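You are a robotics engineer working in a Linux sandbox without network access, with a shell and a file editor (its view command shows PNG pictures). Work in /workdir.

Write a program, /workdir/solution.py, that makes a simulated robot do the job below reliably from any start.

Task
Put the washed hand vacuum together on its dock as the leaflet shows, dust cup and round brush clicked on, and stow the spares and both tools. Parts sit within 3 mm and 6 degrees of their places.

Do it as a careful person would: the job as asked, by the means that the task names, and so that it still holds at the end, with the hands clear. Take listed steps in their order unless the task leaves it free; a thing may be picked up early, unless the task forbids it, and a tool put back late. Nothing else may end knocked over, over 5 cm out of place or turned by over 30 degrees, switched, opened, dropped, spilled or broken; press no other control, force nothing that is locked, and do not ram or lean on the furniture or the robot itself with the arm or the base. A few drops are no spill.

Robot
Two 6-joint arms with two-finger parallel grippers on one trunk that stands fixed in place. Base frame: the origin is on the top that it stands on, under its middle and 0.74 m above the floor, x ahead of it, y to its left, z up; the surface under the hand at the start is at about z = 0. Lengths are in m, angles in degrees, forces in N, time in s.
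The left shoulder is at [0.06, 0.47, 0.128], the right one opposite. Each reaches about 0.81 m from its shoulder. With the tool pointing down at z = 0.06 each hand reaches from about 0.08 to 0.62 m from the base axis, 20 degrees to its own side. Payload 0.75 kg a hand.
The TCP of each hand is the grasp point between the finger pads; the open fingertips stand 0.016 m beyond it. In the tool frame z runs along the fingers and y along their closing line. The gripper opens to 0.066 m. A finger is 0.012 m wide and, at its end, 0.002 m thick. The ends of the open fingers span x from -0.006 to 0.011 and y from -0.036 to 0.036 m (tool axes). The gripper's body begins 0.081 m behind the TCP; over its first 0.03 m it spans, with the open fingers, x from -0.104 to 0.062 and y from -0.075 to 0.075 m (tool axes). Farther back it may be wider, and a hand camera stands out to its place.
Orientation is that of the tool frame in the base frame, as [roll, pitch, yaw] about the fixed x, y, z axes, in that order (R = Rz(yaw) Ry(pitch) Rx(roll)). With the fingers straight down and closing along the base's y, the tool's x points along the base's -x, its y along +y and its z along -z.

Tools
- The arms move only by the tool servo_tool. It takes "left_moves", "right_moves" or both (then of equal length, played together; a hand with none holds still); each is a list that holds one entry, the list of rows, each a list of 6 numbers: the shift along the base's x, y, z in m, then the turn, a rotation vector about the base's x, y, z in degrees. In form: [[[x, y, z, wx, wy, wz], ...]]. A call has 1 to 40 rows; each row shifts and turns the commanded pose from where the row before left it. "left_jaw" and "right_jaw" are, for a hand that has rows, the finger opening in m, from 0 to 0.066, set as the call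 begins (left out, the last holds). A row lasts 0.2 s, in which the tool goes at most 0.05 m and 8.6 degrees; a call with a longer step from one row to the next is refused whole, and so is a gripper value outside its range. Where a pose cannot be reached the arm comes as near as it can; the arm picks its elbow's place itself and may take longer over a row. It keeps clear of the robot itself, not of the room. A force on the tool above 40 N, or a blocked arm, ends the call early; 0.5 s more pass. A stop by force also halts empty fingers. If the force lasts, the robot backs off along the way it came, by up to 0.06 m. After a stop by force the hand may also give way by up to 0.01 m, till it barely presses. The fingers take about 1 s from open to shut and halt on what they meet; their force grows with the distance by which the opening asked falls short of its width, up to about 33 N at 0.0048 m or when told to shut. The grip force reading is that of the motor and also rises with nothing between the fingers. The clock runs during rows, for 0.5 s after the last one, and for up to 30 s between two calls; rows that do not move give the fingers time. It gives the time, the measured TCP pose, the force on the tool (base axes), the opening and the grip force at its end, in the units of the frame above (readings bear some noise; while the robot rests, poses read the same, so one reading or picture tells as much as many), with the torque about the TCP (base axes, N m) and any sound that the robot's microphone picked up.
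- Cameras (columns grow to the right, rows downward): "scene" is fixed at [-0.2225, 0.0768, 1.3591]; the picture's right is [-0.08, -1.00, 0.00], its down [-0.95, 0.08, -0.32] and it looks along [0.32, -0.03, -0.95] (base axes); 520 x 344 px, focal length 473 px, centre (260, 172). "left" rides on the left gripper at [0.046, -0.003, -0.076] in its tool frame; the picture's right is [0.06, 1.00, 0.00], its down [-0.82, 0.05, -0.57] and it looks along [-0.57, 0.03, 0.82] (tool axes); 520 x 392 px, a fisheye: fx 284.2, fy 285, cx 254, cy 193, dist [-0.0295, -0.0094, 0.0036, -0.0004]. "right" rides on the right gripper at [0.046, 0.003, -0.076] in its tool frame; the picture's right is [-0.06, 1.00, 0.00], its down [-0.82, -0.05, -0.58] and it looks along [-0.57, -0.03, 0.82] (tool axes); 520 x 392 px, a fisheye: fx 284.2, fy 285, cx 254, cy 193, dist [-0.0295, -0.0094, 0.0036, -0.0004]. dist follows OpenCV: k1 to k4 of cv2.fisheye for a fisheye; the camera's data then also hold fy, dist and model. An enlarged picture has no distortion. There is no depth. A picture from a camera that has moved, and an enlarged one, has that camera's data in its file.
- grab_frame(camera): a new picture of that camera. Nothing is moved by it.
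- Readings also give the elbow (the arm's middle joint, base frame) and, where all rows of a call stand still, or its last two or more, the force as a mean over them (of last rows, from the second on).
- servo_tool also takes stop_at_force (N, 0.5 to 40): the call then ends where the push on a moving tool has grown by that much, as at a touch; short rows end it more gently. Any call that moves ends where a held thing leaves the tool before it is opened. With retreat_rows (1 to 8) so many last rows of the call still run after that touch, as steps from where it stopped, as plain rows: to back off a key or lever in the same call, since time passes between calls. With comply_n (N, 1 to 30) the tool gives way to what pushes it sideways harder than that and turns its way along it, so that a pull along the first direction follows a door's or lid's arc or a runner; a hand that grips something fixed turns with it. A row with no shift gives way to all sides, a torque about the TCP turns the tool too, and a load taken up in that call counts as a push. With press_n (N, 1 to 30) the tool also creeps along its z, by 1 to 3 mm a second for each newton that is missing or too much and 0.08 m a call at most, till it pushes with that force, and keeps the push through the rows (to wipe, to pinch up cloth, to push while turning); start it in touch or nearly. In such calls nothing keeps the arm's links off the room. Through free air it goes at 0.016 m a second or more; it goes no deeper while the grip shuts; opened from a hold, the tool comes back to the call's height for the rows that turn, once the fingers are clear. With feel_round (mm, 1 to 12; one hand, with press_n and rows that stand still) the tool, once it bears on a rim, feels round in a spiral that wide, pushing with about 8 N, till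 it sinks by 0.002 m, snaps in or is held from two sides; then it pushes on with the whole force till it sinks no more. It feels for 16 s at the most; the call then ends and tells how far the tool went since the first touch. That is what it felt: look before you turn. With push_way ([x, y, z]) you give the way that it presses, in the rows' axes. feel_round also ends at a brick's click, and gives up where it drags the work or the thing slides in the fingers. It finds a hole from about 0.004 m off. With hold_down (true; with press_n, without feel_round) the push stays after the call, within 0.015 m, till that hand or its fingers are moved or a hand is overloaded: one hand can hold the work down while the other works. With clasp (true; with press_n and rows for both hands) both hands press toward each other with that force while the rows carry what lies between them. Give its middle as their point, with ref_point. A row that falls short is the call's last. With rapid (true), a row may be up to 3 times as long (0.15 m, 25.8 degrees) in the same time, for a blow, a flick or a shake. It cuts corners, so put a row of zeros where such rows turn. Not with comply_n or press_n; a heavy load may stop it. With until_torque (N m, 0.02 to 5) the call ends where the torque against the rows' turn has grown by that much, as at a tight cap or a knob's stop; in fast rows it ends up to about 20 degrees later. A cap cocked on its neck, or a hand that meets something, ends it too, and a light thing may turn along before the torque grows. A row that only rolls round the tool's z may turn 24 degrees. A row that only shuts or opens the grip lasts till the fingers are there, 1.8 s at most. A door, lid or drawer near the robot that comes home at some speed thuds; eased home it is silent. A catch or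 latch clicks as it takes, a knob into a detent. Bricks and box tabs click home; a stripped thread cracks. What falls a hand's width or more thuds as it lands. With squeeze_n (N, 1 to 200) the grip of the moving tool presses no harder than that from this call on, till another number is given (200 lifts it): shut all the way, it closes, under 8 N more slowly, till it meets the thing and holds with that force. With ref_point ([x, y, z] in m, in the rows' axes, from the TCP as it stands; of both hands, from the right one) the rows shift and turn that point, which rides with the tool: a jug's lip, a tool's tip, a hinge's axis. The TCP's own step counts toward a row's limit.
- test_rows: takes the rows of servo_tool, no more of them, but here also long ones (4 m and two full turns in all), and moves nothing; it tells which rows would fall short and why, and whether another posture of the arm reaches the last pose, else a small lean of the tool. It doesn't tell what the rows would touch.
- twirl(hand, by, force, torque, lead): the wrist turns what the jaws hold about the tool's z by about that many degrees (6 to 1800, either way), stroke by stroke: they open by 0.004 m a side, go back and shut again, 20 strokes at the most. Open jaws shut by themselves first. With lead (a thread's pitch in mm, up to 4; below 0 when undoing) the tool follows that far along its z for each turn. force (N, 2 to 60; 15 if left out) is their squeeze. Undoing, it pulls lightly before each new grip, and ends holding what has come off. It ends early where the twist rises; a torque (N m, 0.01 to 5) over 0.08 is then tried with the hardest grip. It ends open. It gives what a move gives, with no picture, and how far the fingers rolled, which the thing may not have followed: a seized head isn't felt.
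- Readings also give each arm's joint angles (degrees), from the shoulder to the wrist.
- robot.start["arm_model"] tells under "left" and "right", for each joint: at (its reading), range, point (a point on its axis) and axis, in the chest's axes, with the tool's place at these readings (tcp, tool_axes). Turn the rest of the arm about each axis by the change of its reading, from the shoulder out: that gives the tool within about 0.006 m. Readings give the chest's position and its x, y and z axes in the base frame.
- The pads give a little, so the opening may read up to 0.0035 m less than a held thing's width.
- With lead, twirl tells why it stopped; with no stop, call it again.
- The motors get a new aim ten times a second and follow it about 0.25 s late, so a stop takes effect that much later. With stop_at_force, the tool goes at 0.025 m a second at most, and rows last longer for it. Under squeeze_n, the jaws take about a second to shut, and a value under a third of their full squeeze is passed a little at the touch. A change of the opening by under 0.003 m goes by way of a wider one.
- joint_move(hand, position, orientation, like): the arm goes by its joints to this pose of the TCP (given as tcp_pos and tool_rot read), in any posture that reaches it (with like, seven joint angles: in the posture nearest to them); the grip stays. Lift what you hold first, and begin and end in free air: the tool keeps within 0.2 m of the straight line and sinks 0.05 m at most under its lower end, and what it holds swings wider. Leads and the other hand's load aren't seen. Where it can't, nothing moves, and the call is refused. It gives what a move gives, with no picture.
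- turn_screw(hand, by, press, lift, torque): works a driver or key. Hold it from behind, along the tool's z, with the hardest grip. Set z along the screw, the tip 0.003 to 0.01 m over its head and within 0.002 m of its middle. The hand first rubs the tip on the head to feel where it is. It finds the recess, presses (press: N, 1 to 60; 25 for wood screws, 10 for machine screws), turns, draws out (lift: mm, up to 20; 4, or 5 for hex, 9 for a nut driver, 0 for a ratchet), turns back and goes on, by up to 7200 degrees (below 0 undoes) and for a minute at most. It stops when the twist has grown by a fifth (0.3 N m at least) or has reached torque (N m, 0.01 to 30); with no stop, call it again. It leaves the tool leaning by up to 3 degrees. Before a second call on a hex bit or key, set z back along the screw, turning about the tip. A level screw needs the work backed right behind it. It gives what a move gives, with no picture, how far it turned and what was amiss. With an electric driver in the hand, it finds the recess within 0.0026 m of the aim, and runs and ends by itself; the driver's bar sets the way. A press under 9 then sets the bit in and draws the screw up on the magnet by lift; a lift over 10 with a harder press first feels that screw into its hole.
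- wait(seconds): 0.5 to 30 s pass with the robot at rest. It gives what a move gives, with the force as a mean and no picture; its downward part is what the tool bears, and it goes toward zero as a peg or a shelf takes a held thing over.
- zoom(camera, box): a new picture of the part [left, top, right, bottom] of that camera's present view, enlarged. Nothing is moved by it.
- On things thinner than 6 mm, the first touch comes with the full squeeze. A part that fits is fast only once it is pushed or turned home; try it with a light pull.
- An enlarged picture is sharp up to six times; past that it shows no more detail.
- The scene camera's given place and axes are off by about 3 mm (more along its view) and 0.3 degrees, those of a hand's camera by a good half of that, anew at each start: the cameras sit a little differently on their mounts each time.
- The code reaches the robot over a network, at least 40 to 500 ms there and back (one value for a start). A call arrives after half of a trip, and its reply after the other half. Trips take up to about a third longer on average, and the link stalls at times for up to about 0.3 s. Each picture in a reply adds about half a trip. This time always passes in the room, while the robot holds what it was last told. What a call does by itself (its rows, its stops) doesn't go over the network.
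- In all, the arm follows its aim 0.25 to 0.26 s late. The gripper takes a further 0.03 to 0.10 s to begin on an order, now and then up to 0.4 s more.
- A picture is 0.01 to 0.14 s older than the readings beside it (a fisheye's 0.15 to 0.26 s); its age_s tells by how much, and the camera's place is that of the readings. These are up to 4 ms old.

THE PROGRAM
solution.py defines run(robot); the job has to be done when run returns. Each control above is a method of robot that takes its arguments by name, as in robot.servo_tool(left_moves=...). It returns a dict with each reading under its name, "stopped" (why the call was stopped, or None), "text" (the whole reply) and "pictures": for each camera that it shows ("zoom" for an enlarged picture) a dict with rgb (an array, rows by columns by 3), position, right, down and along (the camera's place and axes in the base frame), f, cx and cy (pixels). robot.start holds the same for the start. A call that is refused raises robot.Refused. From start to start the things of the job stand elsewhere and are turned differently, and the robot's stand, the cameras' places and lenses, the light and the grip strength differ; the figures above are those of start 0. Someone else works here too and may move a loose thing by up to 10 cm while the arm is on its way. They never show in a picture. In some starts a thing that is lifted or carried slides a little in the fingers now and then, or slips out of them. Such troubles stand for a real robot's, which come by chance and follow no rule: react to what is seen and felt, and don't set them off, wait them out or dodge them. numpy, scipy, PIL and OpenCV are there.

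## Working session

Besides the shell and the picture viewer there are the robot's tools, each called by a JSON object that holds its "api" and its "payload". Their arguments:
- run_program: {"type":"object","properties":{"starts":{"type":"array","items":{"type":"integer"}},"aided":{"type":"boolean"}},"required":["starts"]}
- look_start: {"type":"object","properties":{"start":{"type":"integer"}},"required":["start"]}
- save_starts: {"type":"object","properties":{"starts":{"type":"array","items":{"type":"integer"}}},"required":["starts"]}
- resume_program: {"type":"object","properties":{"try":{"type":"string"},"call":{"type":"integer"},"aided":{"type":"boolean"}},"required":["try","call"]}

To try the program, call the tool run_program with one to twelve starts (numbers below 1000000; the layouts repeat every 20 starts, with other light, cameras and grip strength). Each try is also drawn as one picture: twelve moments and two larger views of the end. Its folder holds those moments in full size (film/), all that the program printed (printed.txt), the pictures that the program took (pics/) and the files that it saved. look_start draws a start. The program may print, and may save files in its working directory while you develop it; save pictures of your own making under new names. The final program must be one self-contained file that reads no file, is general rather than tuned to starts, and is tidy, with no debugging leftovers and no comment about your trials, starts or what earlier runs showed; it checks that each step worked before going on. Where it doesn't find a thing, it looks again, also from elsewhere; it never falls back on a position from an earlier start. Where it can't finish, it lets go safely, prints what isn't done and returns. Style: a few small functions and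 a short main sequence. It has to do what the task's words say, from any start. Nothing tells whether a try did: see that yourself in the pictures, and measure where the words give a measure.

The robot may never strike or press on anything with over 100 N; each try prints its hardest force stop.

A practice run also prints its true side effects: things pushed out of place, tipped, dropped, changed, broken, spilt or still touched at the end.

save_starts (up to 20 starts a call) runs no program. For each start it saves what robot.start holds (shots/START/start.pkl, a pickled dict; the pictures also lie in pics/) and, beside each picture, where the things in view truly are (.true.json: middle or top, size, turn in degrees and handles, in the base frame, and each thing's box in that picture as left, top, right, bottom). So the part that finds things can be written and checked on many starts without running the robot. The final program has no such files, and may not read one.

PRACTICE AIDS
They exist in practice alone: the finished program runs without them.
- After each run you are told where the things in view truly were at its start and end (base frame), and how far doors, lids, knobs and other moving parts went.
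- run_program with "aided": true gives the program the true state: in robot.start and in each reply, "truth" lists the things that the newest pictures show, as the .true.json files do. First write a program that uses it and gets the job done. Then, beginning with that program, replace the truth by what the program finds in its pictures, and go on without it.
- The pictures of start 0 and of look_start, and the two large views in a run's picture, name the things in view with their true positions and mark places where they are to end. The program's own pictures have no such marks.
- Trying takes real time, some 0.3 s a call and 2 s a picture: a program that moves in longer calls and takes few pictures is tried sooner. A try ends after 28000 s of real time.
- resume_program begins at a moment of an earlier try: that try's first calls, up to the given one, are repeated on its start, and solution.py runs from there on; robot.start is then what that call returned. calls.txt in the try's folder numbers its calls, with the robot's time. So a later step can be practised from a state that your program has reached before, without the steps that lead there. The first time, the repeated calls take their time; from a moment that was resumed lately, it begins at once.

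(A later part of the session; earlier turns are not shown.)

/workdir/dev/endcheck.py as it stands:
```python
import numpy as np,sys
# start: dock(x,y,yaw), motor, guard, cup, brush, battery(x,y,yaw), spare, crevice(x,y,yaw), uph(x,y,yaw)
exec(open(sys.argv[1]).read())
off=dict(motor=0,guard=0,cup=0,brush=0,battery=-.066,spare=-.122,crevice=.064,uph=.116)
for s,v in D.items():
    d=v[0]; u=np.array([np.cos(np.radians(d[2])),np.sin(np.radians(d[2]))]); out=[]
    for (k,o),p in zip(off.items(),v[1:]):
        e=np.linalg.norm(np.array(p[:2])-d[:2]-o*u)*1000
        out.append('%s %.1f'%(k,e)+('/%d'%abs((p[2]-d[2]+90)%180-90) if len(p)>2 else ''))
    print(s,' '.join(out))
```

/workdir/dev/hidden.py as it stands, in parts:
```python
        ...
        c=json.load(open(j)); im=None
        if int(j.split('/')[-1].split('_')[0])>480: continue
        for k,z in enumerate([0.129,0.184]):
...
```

{"api": "run_program", "payload": {"starts": [350,351,352,353,354,355,356,357,358,359], "aided": false}}

```text
start 350: the program ran to its end; ended at 930 s after 661 calls; force stops 0; side effects: none; picture: runs/062_start350/film.png
truly, at the start (base frame, m): charging dock middle [0.317, 0.059, 0.026], turned -88.0 degrees; motor unit middle [0.316, 0.307, 0.067], turned -90.0 degrees; scent disc middle [0.126, 0.21, 0.006], turned -144.0 degrees; pleated filter middle [0.388, 0.257, 0.028], turned -63.0 degrees; mesh guard middle [0.178, 0.079, 0.026], turned 115.0 degrees; spare battery middle [0.186, -0.144, 0.031], turned -27.0 degrees; pleated filter middle [0.261, 0.395, 0.028], turned 31.0 degrees; crevice tool middle [0.173, -0.224, 0.058], turned 91.0 degrees; upholstery tool middle [0.135, -0.02, 0.03], turned -96.0 degrees; dust cup middle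 [0.409, 0.41, 0.053], turned 110.0 degrees; round dusting brush middle [0.28, -0.3, 0.028], turned 39.0 degrees; leaflet middle [0.56, 0.04, 0.133], turned -87.0 degrees
truly, at the end (base frame, m): charging dock middle [0.317, 0.059, 0.026], turned -88.0 degrees; motor unit middle [0.316, 0.059, 0.075], turned -118.0 degrees; mesh guard middle [0.317, 0.059, 0.167], turned 159.0 degrees; spare battery middle [0.315, 0.124, 0.039], turned -88.0 degrees; pleated filter middle [0.314, 0.18, 0.036], turned 3.0 degrees; crevice tool middle [0.319, -0.004, 0.09], turned 92.0 degrees; upholstery tool middle [0.321, -0.056, 0.062], turned -88.0 degrees; dust cup middle [0.316, 0.059, 0.186], turned 67.0 degrees; round dusting brush middle [0.316, 0.059, 0.247], turned -37.0 degrees
Setback: the disc is not home yet.
The hand vacuum is together on its dock, and the spares and tools are stowed.

start 351: the program ran to its end; ended at 942 s after 681 calls; force stops 0; side effects: none; picture: runs/062_start351/film.png
truly, at the start (base frame, m): charging dock middle [0.317, 0.044, 0.026], turned -92.0 degrees; motor unit middle [0.141, 0.207, 0.067], turned -19.0 degrees; scent disc middle [0.184, 0.046, 0.006], turned -100.0 degrees; pleated filter middle [0.068, -0.11, 0.028], turned 63.0 degrees; mesh guard middle [0.195, -0.209, 0.026], turned -126.0 degrees; spare battery middle [0.329, -0.234, 0.031], turned 167.0 degrees; pleated filter middle [0.252, 0.275, 0.028], turned -178.0 degrees; crevice tool middle [0.004, -0.132, 0.058], turned 96.0 degrees; upholstery tool middle [0.301, -0.357, 0.03], turned 45.0 degrees; dust cup middle [0.083, 0.116, 0.053], turned -136.0 degrees; round dusting brush middle [0.168, -0.061, 0.028], turned -53.0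 degrees; leaflet middle [0.52, -0.138, 0.133], turned -91.0 degrees
truly, at the end (base frame, m): charging dock middle [0.317, 0.044, 0.026], turned -92.0 degrees; motor unit middle [0.317, 0.043, 0.075], turned -6.0 degrees; pleated filter middle [0.322, 0.165, 0.036], turned 123.0 degrees; mesh guard middle [0.317, 0.044, 0.167], turned -175.0 degrees; spare battery middle [0.32, 0.109, 0.039], turned 88.0 degrees; crevice tool middle [0.314, -0.019, 0.09], turned 87.0 degrees; upholstery tool middle [0.312, -0.071, 0.062], turned 87.0 degrees; dust cup middle [0.317, 0.043, 0.186], turned -108.0 degrees; round dusting brush middle [0.317, 0.043, 0.247], turned -10.0 degrees; leaflet middle [0.52, -0.138, 0.133], turned -91.0 degrees
Setback: the upholstery is not where it was.
The hand vacuum is together on its dock, and the spares and tools are stowed.

start 352: the program ran to its end; ended at 770 s after 610 calls; force stops 0; side effects: none; picture: runs/062_start352/film.png
truly, at the start (base frame, m): charging dock middle [0.384, 0.09, 0.026], turned -90.0 degrees; motor unit middle [0.485, 0.049, 0.067], turned -101.0 degrees; scent disc middle [0.113, -0.051, 0.006], turned 173.0 degrees; pleated filter middle [0.138, 0.266, 0.028], turned 51.0 degrees; mesh guard middle [0.195, 0.008, 0.026], turned 178.0 degrees; spare battery middle [0.175, 0.135, 0.031], turned 89.0 degrees; pleated filter middle [0.121, 0.054, 0.028], turned 141.0 degrees; crevice tool middle [0.424, -0.152, 0.058], turned -65.0 degrees; upholstery tool middle [0.35, -0.145, 0.03], turned -134.0 degrees; dust cup middle [0.376, 0.327, 0.053], turned 139.0 degrees; round dusting brush middle [0.139, -0.147, 0.028], turned -113.0 degrees; leaflet middle [0.632,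 0.1, 0.133], turned -89.0 degrees
truly, at the end (base frame, m): charging dock middle [0.384, 0.09, 0.026], turned -90.0 degrees; motor unit middle [0.384, 0.089, 0.075], turned -103.0 degrees; pleated filter middle [0.385, 0.211, 0.036], turned 68.0 degrees; mesh guard middle [0.384, 0.09, 0.167], turned -158.0 degrees; spare battery middle [0.385, 0.155, 0.039], turned 90.0 degrees; crevice tool middle [0.383, 0.026, 0.09], turned -89.0 degrees; upholstery tool middle [0.384, -0.026, 0.062], turned -90.0 degrees; dust cup middle [0.384, 0.089, 0.186], turned 112.0 degrees; round dusting brush middle [0.384, 0.089, 0.247], turned -84.0 degrees
The hand vacuum is together on its dock, and the spares and tools are stowed.

start 353: the program ran to its end; ended at 962 s after 764 calls; force stops 0; side effects: none; picture: runs/062_start353/film.png
truly, at the start (base frame, m): charging dock middle [0.383, 0.101, 0.026], turned -91.0 degrees; motor unit middle [0.312, 0.327, 0.067], turned -90.0 degrees; scent disc middle [0.196, 0.038, 0.006], turned -12.0 degrees; pleated filter middle [0.207, 0.222, 0.028], turned 148.0 degrees; mesh guard middle [0.485, -0.072, 0.026], turned -174.0 degrees; spare battery middle [0.241, 0.15, 0.031], turned 69.0 degrees; pleated filter middle [0.251, -0.006, 0.028], turned 103.0 degrees; crevice tool middle [0.414, -0.124, 0.058], turned -169.0 degrees; upholstery tool middle [0.467, -0.25, 0.03], turned -129.0 degrees; dust cup middle [0.46, 0.348, 0.053], turned -54.0 degrees; round dusting brush middle [0.293, -0.232, 0.028], turned 158.0 degrees; leaflet middle [0.623, 0.125, 0.133], turned -91.0 degrees
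truly, at the end (base frame, m): charging dock middle [0.383, 0.101, 0.026], turned -91.0 degrees; motor unit middle [0.383, 0.1, 0.075], turned -107.0 degrees; pleated filter middle [0.385, 0.222, 0.036], turned 163.0 degrees; mesh guard middle [0.383, 0.1, 0.167], turned -144.0 degrees; spare battery middle [0.384, 0.166, 0.039], turned -91.0 degrees; crevice tool middle [0.382, 0.037, 0.09], turned -91.0 degrees; upholstery tool middle [0.382, -0.015, 0.062], turned -91.0 degrees; dust cup middle [0.383, 0.1, 0.186], turned 11.0 degrees; round dusting brush middle [0.383, 0.1, 0.247], turned 171.0 degrees
Setback: the cup slipped out of the fingers.
The hand vacuum is together on its dock, and the spares and tools are stowed.

start 354: the program ran to its end; ended at 1206 s after 750 calls; force stops 0; side effects: none; picture: runs/062_start354/film.png
truly, at the start (base frame, m): charging dock middle [0.314, -0.01, 0.026], turned -89.0 degrees; motor unit middle [0.327, 0.21, 0.067], turned 145.0 degrees; pleated filter middle [0.184, 0.426, 0.028], turned -39.0 degrees; mesh guard middle [0.14, 0.048, 0.026], turned -107.0 degrees; spare battery middle [0.42, -0.042, 0.031], turned -46.0 degrees; pleated filter middle [0.114, 0.114, 0.028], turned -19.0 degrees; crevice tool middle [0.53, -0.233, 0.058], turned 13.0 degrees; upholstery tool middle [0.233, -0.255, 0.03], turned 0.0 degrees; dust cup middle [0.287, 0.332, 0.053], turned 130.0 degrees; round dusting brush middle [0.415, -0.19, 0.028], turned 93.0 degrees; leaflet middle [0.572, 0.029, 0.133], turned -92.0 degrees
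truly, at the end (base frame, m): charging dock middle [0.314, -0.01, 0.026], turned -89.0 degrees; motor unit middle [0.314, -0.01, 0.075], turned -162.0 degrees; pleated filter middle [0.312, 0.111, 0.036], turned 54.0 degrees; mesh guard middle [0.314, -0.01, 0.167], turned -123.0 degrees; spare battery middle [0.313, 0.055, 0.039], turned -89.0 degrees; crevice tool middle [0.315, -0.073, 0.09], turned 91.0 degrees; upholstery tool middle [0.317, -0.126, 0.062], turned 91.0 degrees; dust cup middle [0.314, -0.01, 0.186], turned 111.0 degrees; round dusting brush middle [0.314, -0.01, 0.247], turned 155.0 degrees
Setback: the motor slipped out of the fingers.
Setback: the motor slipped out of the fingers.
Setback: the battery slipped out of the fingers.
The hand vacuum is together on its dock, and the spares and tools are stowed.

start 355: the program ran to its end; ended at 871 s after 635 calls; force stops 0; side effects: none; picture: runs/062_start355/film.png
truly, at the start (base frame, m): charging dock middle [0.375, -0.017, 0.026], turned -93.0 degrees; motor unit middle [0.212, 0.258, 0.067], turned 112.0 degrees; scent disc middle [0.243, -0.027, 0.006], turned 152.0 degrees; pleated filter middle [0.522, 0.27, 0.028], turned -27.0 degrees; mesh guard middle [0.306, 0.208, 0.026], turned -53.0 degrees; spare battery middle [0.53, -0.353, 0.031], turned 21.0 degrees; pleated filter middle [0.158, -0.058, 0.028], turned -116.0 degrees; crevice tool middle [0.493, 0.035, 0.058], turned 78.0 degrees; upholstery tool middle [0.482, -0.088, 0.03], turned 39.0 degrees; dust cup middle [0.388, 0.322, 0.053], turned -73.0 degrees; round dusting brush middle [0.49, -0.255, 0.028], turned 60.0 degrees; leaflet middle [0.633, -0.01, 0.133], turned -90.0 degrees
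truly, at the end (base frame, m): charging dock middle [0.375, -0.017, 0.026], turned -93.0 degrees; motor unit middle [0.375, -0.017, 0.075], turned 107.0 degrees; pleated filter middle [0.381, 0.104, 0.036], turned -44.0 degrees; mesh guard middle [0.374, -0.017, 0.167], turned -116.0 degrees; spare battery middle [0.379, 0.048, 0.039], turned 87.0 degrees; crevice tool middle [0.372, -0.08, 0.09], turned 87.0 degrees; upholstery tool middle [0.371, -0.132, 0.062], turned 87.0 degrees; dust cup middle [0.375, -0.017, 0.186], turned 155.0 degrees; round dusting brush middle [0.375, -0.017, 0.247], turned 134.0 degrees
The hand vacuum is together on its dock, and the spares and tools are stowed.

start 356: the program ran to its end; ended at 825 s after 631 calls; force stops 0; side effects: none; picture: runs/062_start356/film.png
truly, at the start (base frame, m): charging dock middle [0.382, 0.113, 0.026], turned -102.0 degrees; motor unit middle [0.379, 0.445, 0.067], turned 125.0 degrees; scent disc middle [0.261, -0.193, 0.006], turned 11.0 degrees; pleated filter middle [0.141, 0.26, 0.028], turned 171.0 degrees; mesh guard middle [0.055, 0.251, 0.026], turned 153.0 degrees; spare battery middle [0.211, -0.234, 0.031], turned 92.0 degrees; pleated filter middle [0.225, 0.099, 0.028], turned -148.0 degrees; crevice tool middle [0.233, -0.117, 0.058], turned 134.0 degrees; upholstery tool middle [0.348, -0.229, 0.03], turned 90.0 degrees; dust cup middle [0.308, 0.326, 0.053], turned 92.0 degrees; round dusting brush middle [0.194, 0.034, 0.028], turned 115.0 degrees; leaflet middle [0.583, 0.04, 0.133], turned -90.0 degrees
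truly, at the end (base frame, m): charging dock middle [0.382, 0.113, 0.026], turned -102.0 degrees; motor unit middle [0.383, 0.112, 0.075], turned 73.0 degrees; pleated filter middle [0.409, 0.232, 0.036], turned -172.0 degrees; mesh guard middle [0.381, 0.112, 0.167], turned -161.0 degrees; spare battery middle [0.397, 0.176, 0.039], turned 78.0 degrees; crevice tool middle [0.369, 0.051, 0.09], turned 78.0 degrees; upholstery tool middle [0.358, 0.0, 0.062], turned 78.0 degrees; dust cup middle [0.383, 0.112, 0.186], turned 81.0 degrees; round dusting brush middle [0.383, 0.112, 0.247], turned 147.0 degrees
The hand vacuum is together on its dock, and the spares and tools are stowed.

start 357: the program ran to its end; ended at 1486 s after 921 calls; force stops 0; side effects: none; picture: runs/062_start357/film.png
truly, at the start (base frame, m): charging dock middle [0.3, 0.096, 0.026], turned -92.0 degrees; motor unit middle [0.408, 0.128, 0.067], turned 81.0 degrees; scent disc middle [0.161, 0.007, 0.006], turned 118.0 degrees; pleated filter middle [0.304, 0.352, 0.028], turned 58.0 degrees; mesh guard middle [0.269, -0.111, 0.026], turned 117.0 degrees; spare battery middle [0.405, -0.107, 0.031], turned -158.0 degrees; pleated filter middle [0.16, 0.063, 0.028], turned 123.0 degrees; crevice tool middle [0.358, -0.162, 0.058], turned 81.0 degrees; upholstery tool middle [0.384, -0.261, 0.03], turned -171.0 degrees; dust cup middle [0.237, 0.419, 0.053], turned 172.0 degrees; round dusting brush middle [0.127, 0.209, 0.028], turned -112.0 degrees; leaflet middle [0.557, 0.107, 0.133], turned -91.0 degrees
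truly, at the end (base frame, m): charging dock middle [0.301, 0.096, 0.026], turned -92.0 degrees; motor unit middle [0.3, 0.095, 0.075], turned 68.0 degrees; pleated filter middle [0.305, 0.217, 0.036], turned 44.0 degrees; mesh guard middle [0.302, 0.096, 0.167], turned 140.0 degrees; spare battery middle [0.303, 0.161, 0.039], turned -92.0 degrees; crevice tool middle [0.298, 0.032, 0.09], turned 88.0 degrees; upholstery tool middle [0.296, -0.02, 0.062], turned -93.0 degrees; dust cup middle [0.3, 0.095, 0.186], turned 130.0 degrees; round dusting brush middle [0.3, 0.095, 0.247], turned -73.0 degrees
Setback: the fingers missed the disc.
Setback: the fingers missed the disc.
Setback: the fingers missed the disc.
Setback: the fingers missed the disc.
Setback: the fingers missed the disc.
Setback: the fingers missed the disc.
Setback: the fingers missed the disc.
Setback: the fingers missed the disc.
Setback: the fingers missed the disc.
The hand vacuum is together on its dock, and the spares and tools are stowed.

start 358: the program ran to its end; ended at 800 s after 647 calls; force stops 0; side effects: none; picture: runs/062_start358/film.png
truly, at the start (base frame, m): charging dock middle [0.385, 0.028, 0.026], turned -79.0 degrees; motor unit middle [0.307, 0.24, 0.067], turned -93.0 degrees; scent disc middle [0.196, -0.053, 0.006], turned 37.0 degrees; pleated filter middle [0.242, 0.303, 0.028], turned -60.0 degrees; mesh guard middle [0.239, 0.011, 0.026], turned -165.0 degrees; spare battery middle [0.097, -0.055, 0.031], turned -57.0 degrees; pleated filter middle [0.399, 0.249, 0.028], turned 55.0 degrees; crevice tool middle [0.232, -0.13, 0.058], turned -141.0 degrees; upholstery tool middle [0.342, -0.234, 0.03], turned 78.0 degrees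; dust cup middle [0.121, 0.156, 0.053], turned 91.0 degrees; round dusting brush middle [0.201, 0.097, 0.028], turned 15.0 degrees; leaflet middle [0.586, 0.042, 0.133], turned -90.0 degrees
truly, at the end (base frame, m): charging dock middle [0.385, 0.028, 0.026], turned -79.0 degrees; motor unit middle [0.385, 0.028, 0.075], turned -97.0 degrees; pleated filter middle [0.362, 0.147, 0.036], turned -43.0 degrees; mesh guard middle [0.385, 0.027, 0.167], turned -104.0 degrees; spare battery middle [0.372, 0.092, 0.039], turned 101.0 degrees; crevice tool middle [0.398, -0.034, 0.09], turned -78.0 degrees; upholstery tool middle [0.408, -0.086, 0.062], turned 101.0 degrees; dust cup middle [0.385, 0.028, 0.186], turned 154.0 degrees; round dusting brush middle [0.385, 0.028, 0.247], turned 88.0 degrees
The hand vacuum is together on its dock, and the spares and tools are stowed.

start 359: the program ran to its end; ended at 814 s after 650 calls; force stops 0; side effects: none; picture: runs/062_start359/film.png
truly, at the start (base frame, m): charging dock middle [0.37, -0.015, 0.026], turned -91.0 degrees; motor unit middle [0.18, 0.154, 0.067], turned -60.0 degrees; scent disc middle [0.263, -0.051, 0.006], turned -82.0 degrees; pleated filter middle [0.507, 0.292, 0.028], turned -164.0 degrees; mesh guard middle [0.177, 0.267, 0.026], turned 92.0 degrees; spare battery middle [0.47, -0.232, 0.031], turned -95.0 degrees; pleated filter middle [0.302, 0.224, 0.028], turned 36.0 degrees; crevice tool middle [0.199, -0.242, 0.058], turned 154.0 degrees; upholstery tool middle [0.489, -0.362, 0.03], turned 3.0 degrees; dust cup middle [0.474, 0.219, 0.053], turned 89.0 degrees; round dusting brush middle [0.15, 0.033, 0.028], turned 70.0 degrees; leaflet middle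 [0.624, -0.012, 0.133], turned -92.0 degrees
truly, at the end (base frame, m): charging dock middle [0.37, -0.015, 0.026], turned -91.0 degrees; motor unit middle [0.37, -0.016, 0.075], turned -52.0 degrees; mesh guard middle [0.37, -0.016, 0.167], turned -8.0 degrees; spare battery middle [0.372, 0.05, 0.039], turned -91.0 degrees; pleated filter middle [0.374, 0.106, 0.036], turned 5.0 degrees; crevice tool middle [0.369, -0.079, 0.09], turned -92.0 degrees; upholstery tool middle [0.367, -0.131, 0.062], turned 88.0 degrees; dust cup middle [0.37, -0.016, 0.186], turned 15.0 degrees; round dusting brush middle [0.37, -0.016, 0.247], turned 73.0 degrees
Setback: the disc slipped out of the fingers.
The hand vacuum is together on its dock, and the spares and tools are stowed.
```

```bash
cd /workdir/dev && cat > e062.txt <<'E'
D={350:[(.317,.059,-88),(.316,.059),(.317,.059),(.316,.059),(.316,.059),(.315,.124,-88),(.314,.18),(.319,-.004,92),(.321,-.056,-88)],
351:[(.317,.044,-92),(.317,.043),(.317,.044),(.317,.043),(.317,.043),(.32,.109,88),(.322,.165),(.314,-.019,87),(.312,-.071,87)],
352:[(.384,.09,-90),(.384,.089),(.384,.09),(.384,.089),(.384,.089),(.385,.155,90),(.385,.211),(.383,.026,-89),(.384,-.026,-90)],
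353:[(.383,.101,-91),(.383,.1),(.383,.1),(.383,.1),(.383,.1),(.384,.166,-91),(.385,.222),(.382,.037,-91),(.382,-.015,-91)],
354:[(.314,-.01,-89),(.314,-.01),(.314,-.01),(.314,-.01),(.314,-.01),(.313,.055,-89),(.312,.111),(.315,-.073,91),(.317,-.126,91)],
355:[(.375,-.017,-93),(.375,-.017),(.374,-.017),(.375,-.017),(.375,-.017),(.379,.048,87),(.381,.104),(.372,-.08,87),(.371,-.132,87)],
356:[(.382,.113,-102),(.383,.112),(.381,.112),(.383,.112),(.383,.112),(.397,.176,78),(.409,.232),(.369,.051,78),(.358,0,78)],
357:[(.301,.096,-92),(.3,.095),(.302,.096),(.3,.095),(.3,.095),(.303,.161,-92),(.305,.217),(.298,.032,88),(.296,-.02,-93)],
358:[(.385,.028,-79),(.385,.028),(.385,.027),(.385,.028),(.385,.028),(.372,.092,101),(.362,.147),(.398,-.034,-78),(.408,-.086,101)],
359:[(.37,-.015,-91),(.37,-.016),(.37,-.016),(.37,-.016),(.37,-.016),(.372,.05,-91),(.374,.106),(.369,-.079,-92),(.367,-.131,88)]}
E
python3 endcheck.py e062.txt; sed -i 's/>480: continue/>560: continue/' hidden.py; python3 hidden.py 062 350:.316,.059 351:.317,.043 352:.384,.089 353:.383,.1 354:.314,-.01 355:.375,-.017 356:.383,.112 357:.3,.095 358:.385,.028 359:.37,-.016; cat raw.py; grep -n "missed" src/*.py
```

```text
350 motor 1.0 guard 0.0 cup 1.0 brush 1.0 battery 1.0/0 spare 1.6 crevice 1.0/0 uph 0.9/0
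351 motor 1.0 guard 0.0 cup 1.0 brush 1.0 battery 1.2/0 spare 1.2 crevice 1.2/1 uph 1.3/1
352 motor 1.0 guard 0.0 cup 1.0 brush 1.0 battery 1.4/0 spare 1.4 crevice 1.0/1 uph 0.0/0
353 motor 1.0 guard 1.0 cup 1.0 brush 1.0 battery 1.0/0 spare 1.0 crevice 0.1/0 uph 1.0/0
354 motor 0.0 guard 0.0 cup 0.0 brush 0.0 battery 1.0/0 spare 1.0 crevice 1.0/0 uph 1.0/0
355 motor 0.0 guard 1.0 cup 0.0 brush 0.0 battery 1.1/0 spare 0.9 crevice 1.0/0 uph 2.2/0
356 motor 1.4 guard 1.4 cup 1.4 brush 1.4 battery 2.0/0 spare 1.7 crevice 0.7/0 uph 0.5/0
357 motor 1.4 guard 1.0 cup 1.4 brush 1.4 battery 1.0/0 spare 1.0 crevice 0.8/0 uph 1.0/1
358 motor 0.0 guard 1.0 cup 0.0 brush 0.0 battery 0.9/0 spare 0.8 crevice 1.1/1 uph 0.9/0
359 motor 1.0 guard 1.0 cup 1.0 brush 1.0 battery 1.3/0 spare 2.1 crevice 0.1/1 uph 1.0/1
import sys,glob,os
from PIL import Image,ImageDraw
r,s=sys.argv[1].split(':'); d='/workdir/runs/%03d_start%s'%(int(r),s); cols,size=int(sys.argv[2]),int(sys.argv[3])
L=[l.split() for l in open(d+'/calls.txt')]
files=sorted([f for f in glob.glob(d+'/pics/*.png') if '/000_' not in f],key=lambda f:int(os.path.basename(f).split('_')[0]))
P=[(int(l[0]),l[3],f) for l,f in zip([l for l in L if l[3] in('zoom','grab_frame')],files)]
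sel=[p for p in P if int(sys.argv[4])<=p[0]<=int(sys.argv[5]) and p[1][0] in sys.argv[6]]
M=Image.new('RGB',(size*cols,size*((len(sel)+cols-1)//cols)))
for i,(n,_,f) in enumerate(sel):
    im=Image.open(f).convert('RGB'); im.thumbnail((size,size)); ImageDraw.Draw(im).text((3,3),str(n),fill='yellow'); M.paste(im,(i%cols*size,i//cols*size))
M.save('/tmp/m.png')
src/g_skill.py:139:        raise Trouble(f'the fingers missed the {part.kind}', part)
```

View /tmp/m.png

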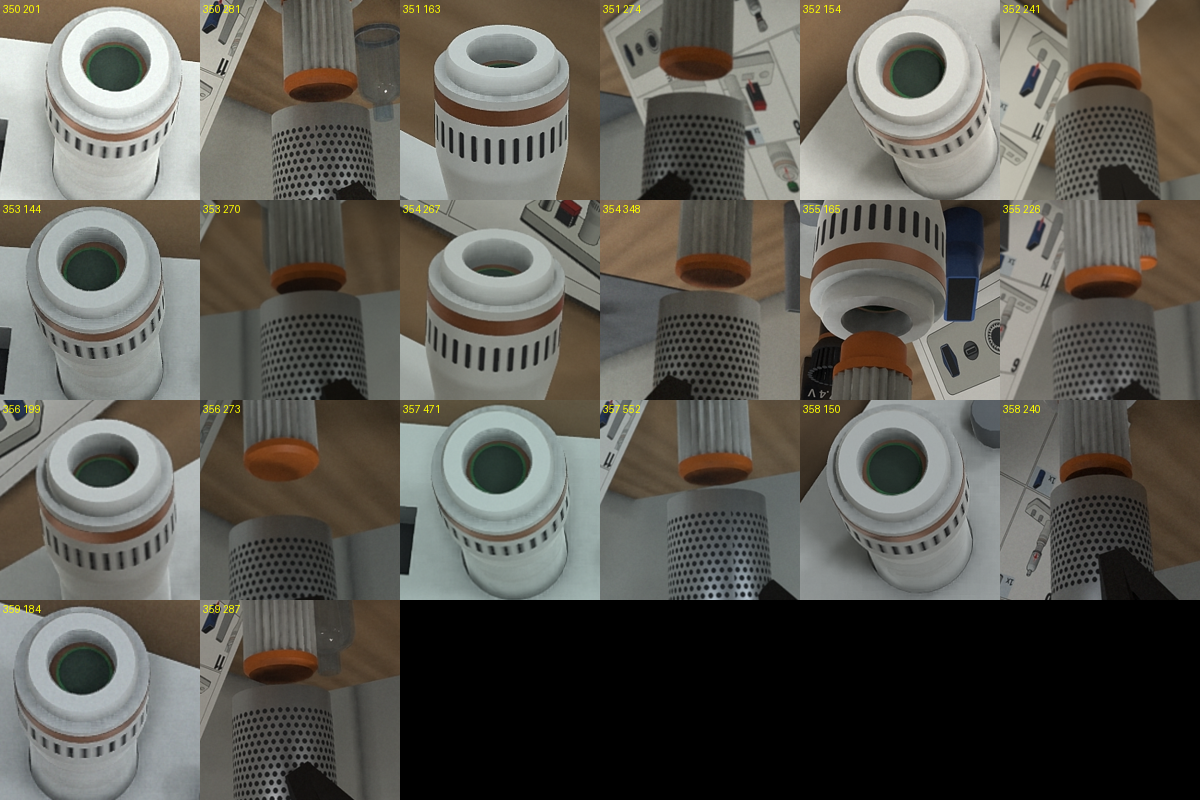

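View /workdir/runs/062_start357/film.png

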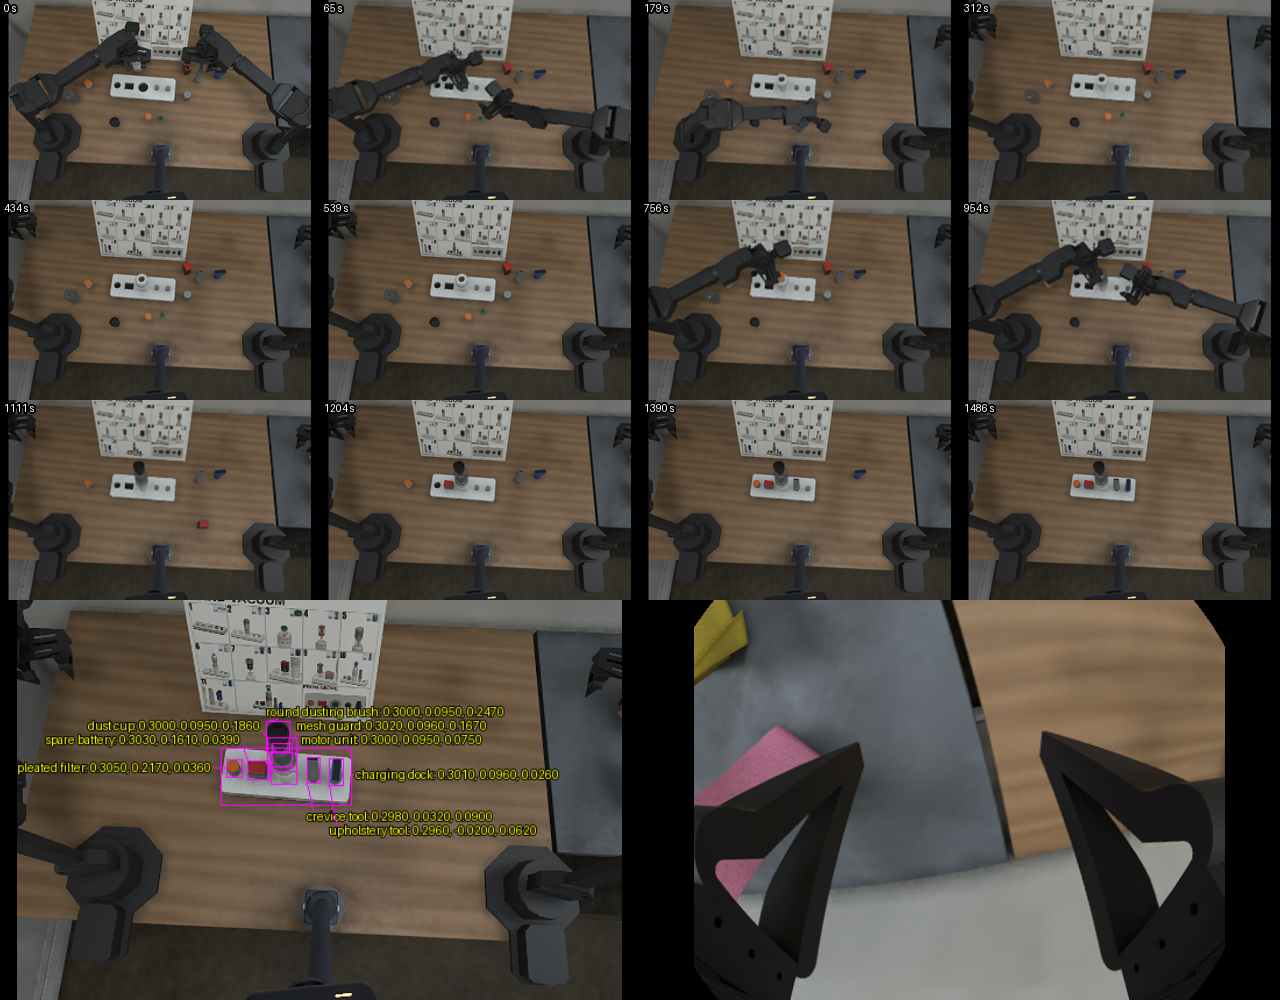

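```bash
cd /workdir/dev && sed -n 1,190p src/g_skill.py
```

```text
# ---------------------------------------------------------------- seeing from the hands

SEEN, WELL_SEEN = 0.29, 0.35
SLACK, FIRST_SLACK, WIDE_SLACK = doubt_of(0.7, 0.7, 0.25, 0.25), doubt_of(4, 2, 0.5, 2), doubt_of(10, 10, 6, 3)
SLIP_DOUBT = np.diag(np.array([3 * MM, 0.8 * MM, 3 * MM, 2 * DEG, 5 * DEG, 2 * DEG]) ** 2)


def locate_things(world, view, things, doubt, guess=None):
    """Fit things as one body; the fit gives the pose of the first."""
    anchor = things[0].T
    return locate(view, [(thing.shape, inv(anchor) @ thing.T) for thing in things],
                  anchor if guess is None else guess, doubt, world.placed(things))


def sight(world, arm, view, things, slack=SLACK):
    """Set an arm's error right by things in its view. Tells whether they were seen."""
    known = things[0].T
    arm.loosen(known, slack)
    fit = locate_things(world, view, things, arm.doubt_at(known))
    log(' sight', arm.name, things[0].kind, fit.score, fit.count, dd(known, fit.T), sd(fit.spread))  #D
    if fit.score > SEEN:
        arm.correct(fit.T, known, fit.spread)
        view.frame = known @ inv(fit.T) @ view.frame
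    return fit.score > SEEN


def must_sight(world, arm, view, things, slack=SLACK):
    if not sight(world, arm, view, things, slack):
        raise Trouble(f'the {things[0].kind} is not where it was', world.one('dock') if things[0].step else things[0])


def blur(view, T, across, along):
    """The doubt that stays in any fit: so many mm across the line of sight and along it."""
    ray = np.r_[unit(T[:3, 3] - view.frame[:3, 3]), 0, 0, 0]
    return doubt_of(across, across, 0.5, 0.5) + np.outer(ray, ray) * (along * MM) ** 2


def check_grip(world, arm, view):
    """Find how the part lies in the fingers, where it may have slid or swung. Gives the doubt about that."""
    def merit(fit, swing):
        change = step_between(part.T, fit.T)
        return fit.score - 3 * norm(change[:3]) - (norm(change[3:]) / swing) ** 2

    part, pad, axes = arm.load, arm.tool @ pose(PAD), np.kron(np.eye(2), arm.tool[:3, :3])
    doubt = doubt_moved(axes @ SLIP_DOUBT @ axes.T, (part.T - pad)[:3, 3])
    slid = [moved(arm.tool @ arm.first_grip, -UP * slide) for slide in (0, 0.01, 0.02)]
    fits = [locate_things(world, view, [part], doubt / 9)]
    fits += [locate_things(world, view, [part], doubt, T) for T in [part.T, *slid]]
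    fit = max(fits, key=lambda fit: merit(fit, 11 * DEG))
    if fit.score < WELL_SEEN:
        swung = [pad @ pose(turn=[0, swing * DEG, 0]) @ inv(pad) @ part.T for swing in (-30, -15, 15, 30)]
        fits += [locate_things(world, view, [part], doubt, T) for T in swung]
        fit = max(fits, key=lambda fit: merit(fit, 120 * DEG))
    log(' grip', fit.score, fit.count, dd(part.T, fit.T), sd(fit.spread))  #D
    if fit.score < SEEN:
        return doubt
    part.T, arm.grip = fit.T, inv(arm.tool) @ fit.T
    return fit.spread + blur(view, part.T, 0.4, 1.5)


def side_view(world, arm, part, step):
    """An enlarged picture that shows a part and the things it is to sit on."""
    guides = world.guides(step)
    top = guides[0].T[2, 3] + guides[0].shape.height - part.T[2, 3]
    view = arm.look(around(part.T, 0.04, top - 0.05, max(top + 0.03, min(part.shape.height, 0.065))))
    must_sight(world, arm, view, guides)
    return view


def watch(world, arm, view, part, doubt):
    """Fit a part in an arm's view. The fit's spread takes in the doubt about that arm."""
    fit = locate_things(world, view, [part], doubt)
    log(' watch', fit.score, fit.count, dd(part.T, fit.T), sd(fit.spread), 'ray', unit(part.T[:3, 3] - view.frame[:3, 3]))  #D
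    fit.spread = fit.spread + arm.doubt_at(part.T) + blur(view, part.T, 0.15, 2)
    return fit


def measure(world, arm, step):
    """Find the held part's pose over its seat with the cameras of both hands.
    Where the two plainly disagree, the one that looks on from the side is believed."""
    part, view = arm.load, arm.look()
    in_hand = check_grip(world, arm, view)
    sight(world, arm, view, world.guides(step))
    arm.loosen(part.T, in_hand)
    view = side_view(world, arm.other, part, step)
    fit, wide = (watch(world, arm.other, view, part, arm.doubt_at(part.T) + slack)
                 for slack in (doubt_of(2, 2, 1.5, 1.5), WIDE_SLACK))
    if fit.score < max(SEEN, 0.7 * wide.score):
        fit = wide
        arm.loosen(part.T, WIDE_SLACK)
        log('WIDE')  #D
    if fit.score < SEEN:
        raise Trouble(f'the {part.kind} is not seen at its seat')
    in_depth = abs(norm((fit.T - view.frame)[:3, 3]) - norm((part.T - view.frame)[:3, 3])) / MM
    if in_depth > 2.5:
        arm.loosen(part.T, blur(view, part.T, 0, 1.5 * (in_depth - 2)))
        log('DEPTH', in_depth, part.kind)  #D
    doubt = arm.doubt_at(part.T)
    gain = doubt @ inv(doubt + fit.spread)
    arm.correct(part.T, moved(part.T, gain @ step_between(part.T, fit.T)), doubt - gain @ doubt)


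def seems_home(world, arm, part, step):
    """Whether an arm's camera shows that a part is in its place."""
    goal, fit = world.goal(step), watch(world, arm, side_view(world, arm, part, step), part, doubt_of(2, 2, 2, 3))
    miss = (fit.T - goal)[:3, 3]
    twist = 0 if part.shape.round else np.arcsin(abs(np.sin(yaw_of(fit.T) - yaw_of(goal))))
    near = miss @ np.linalg.solve(fit.spread[:3, :3] + np.eye(3) * (2.5 * MM) ** 2, miss) < 1
    log('END', dd(goal, fit.T), near, tru(part.kind))  #D
    return fit.score > WELL_SEEN and near and max(lean_of(fit.T), twist) < 4.5 * DEG


# ---------------------------------------------------------------- handling

def approach(world, arm, T, opening, part):
    """Bring the tool to a pose at a part, by the sight of that part."""
    park(world, arm.other)
    arm.set_jaw(opening)
    travel(world, arm, backed_off(T))
    for back, slack in ((35 * MM, FIRST_SLACK), (12 * MM, 4 * SLACK), (0, SLACK), (0, SLACK)):
        view = arm.look(None if back else around(part.T, part.shape.radius + 6 * MM, 0, part.shape.height))
        must_sight(world, arm, view, [part], slack)
        arm.settle(backed_off(T, back), (2.5 * MM, 3 * MM) if back else (1.2 * MM, MM))
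        log('at', dd(T, arm.tool), tru(part.kind))  #D
        if norm((backed_off(T, back) - arm.tool)[:3, 3]) > 8 * MM:
            raise Trouble(f'the hand does not get to the {part.kind}')


def grasp(world, part, hold):
    arm, T = hold.arm, part.T @ hold.pose
    approach(world, arm, T, hold.opening, part)
    arm.clicked = False
    arm.set_jaw(0)
    log('closed', arm.opening / MM, dd(T, arm.tool), arm.force)  #D
    if abs(arm.opening - hold.width + MM) > 5 * MM:
        arm.set_jaw(hold.opening)
        raise Trouble(f'the fingers missed the {part.kind}', part)
    arm.load_with(part)


def take(world, part, hold):
    """Pick a part up, clear of what it sits in."""
    arm = hold.arm
    rise = max([25 * MM] + [(below.T - part.T)[2, 3] + below.shape.height for below in world.under(part.T)])
    grasp(world, part, hold)
    arm.go(moved(arm.tool, UP * (rise + 15 * MM)), 8 * MM)
    check_grip(world, arm, arm.look())
    log('lifted', arm.opening / MM, dd(inv(hold.pose), arm.grip), tru(part.kind))  #D


def holding_at(arm, goal, height):
    """The tool's pose that puts the held part so high over a goal."""
    return moved(goal, UP * height) @ inv(arm.grip)


def height_over(part, goal):
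    return part.T[2, 3] - goal[2, 3]


def lower(arm, goal, end, lag=4.5 * MM):
    """Let the held part down to a height over the goal. Gives False where it meets something first."""
    asked = got = height_over(arm.load, goal)
    while asked > end:
        asked = max(end, min(asked - MM, got - lag - 0.5 * MM), asked - 4 * MM)
        stopped = arm.go(holding_at(arm, goal, asked), 2.5 * MM, free=False)['short']
        before, got = got, height_over(arm.load, goal)
        log('  down', asked / MM, dd(goal, arm.load.T), arm.force)  #D
        if stopped or arm.clicked or got - asked > lag and before - got < 0.7 * MM:
            return False
    return True


def press(arm, goal):
    if not arm.clicked:
        lower(arm, goal, -20 * MM, 12 * MM)


def line_up(world, arm, step, goal, rim):
    """Bring the held part's foot to the middle of its seat, just over the rim."""
    for height in (9, 7, 6):
        arm.settle(holding_at(arm, goal, rim + height * MM), (1.2 * MM, 2 * MM), 2, arm.grip[:3, 3])
        measure(world, arm, step)
        miss = step_between(goal, arm.load.T)
        log('over', dd(goal, arm.load.T), tru(arm.load.kind))  #D
        if norm(miss[:2]) < 2 * MM and norm(miss[3:]) < 1.5 * DEG:
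            break
    for height in (5, 2.5):
        arm.settle(holding_at(arm, goal, rim + height * MM), (height * 0.2 * MM, 1.5 * MM), 4, arm.grip[:3, 3])
```

```bash
cd /workdir/dev && awk '$1>=75 && $1<=200 {printf "%s:%s:%s  ", $1,$2,substr($4,1,1)}' ../runs/062_start357/calls.txt; python3 raw.py 62:357 6 220 85 175 zg
```

```text
75:119.7:s  76:120.0:g  77:122.2:s  78:122.6:z  79:124.6:s  80:126.3:s  81:128.0:s  82:128.4:z  83:130.4:s  84:132.2:s  85:133.8:s  86:136.9:s  87:142.9:s  88:143.2:g  89:143.9:z  90:144.6:z  91:145.3:z  92:146.0:z  93:146.7:z  94:147.4:z  95:148.1:z  96:148.8:z  97:149.5:z  98:150.2:g  99:151.2:z  100:152.2:z  101:153.8:s  102:159.9:s  103:160.3:g  104:161.9:z  105:166.6:s  106:167.2:g  107:169.0:z  108:171.6:s  109:174.0:s  110:174.5:g  111:176.6:s  112:177.0:g  113:179.2:s  114:179.6:z  115:181.6:s  116:182.0:z  117:183.9:s  118:185.6:s  119:188.9:s  120:194.8:s  121:195.2:g  122:195.8:z  123:196.6:z  124:197.2:z  125:198.0:z  126:198.6:z  127:199.3:z  128:199.9:z  129:200.7:z  130:201.4:z  131:202.0:g  132:203.1:z  133:204.0:z  134:205.6:s  135:211.6:s  136:212.0:g  137:213.5:z  138:218.5:s  139:218.9:g  140:220.8:z  141:223.2:s  142:227.3:s  143:227.8:g  144:229.9:s  145:230.3:g  146:232.4:s  147:232.8:z  148:234.7:s  149:236.5:s  150:238.2:s  151:238.6:z  152:240.5:s  153:242.2:s  154:245.3:s  155:254.4:s  156:256.1:s  157:256.4:g  158:257.1:z  159:257.8:z  160:258.5:z  161:259.2:z  162:259.8:z  163:260.5:z  164:261.2:z  165:261.9:z  166:262.6:z  167:263.2:g  168:264.2:z  169:265.2:z  170:266.8:s  171:272.8:s  172:273.2:g  173:274.6:z  174:279.5:s  175:279.9:g  176:281.5:z  177:283.9:s  178:290.0:s  179:290.4:g  180:292.6:s  181:293.0:g  182:295.1:s  183:295.4:z  184:297.4:s  185:297.7:z  186:299.7:s  187:301.1:s  188:302.9:s  189:305.9:s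  190:311.9:s  191:312.3:g  192:312.9:z  193:313.6:z  194:314.4:z  195:315.1:z  196:315.7:z  197:316.4:z  198:317.0:z  199:317.6:z  200:318.2:z  
```

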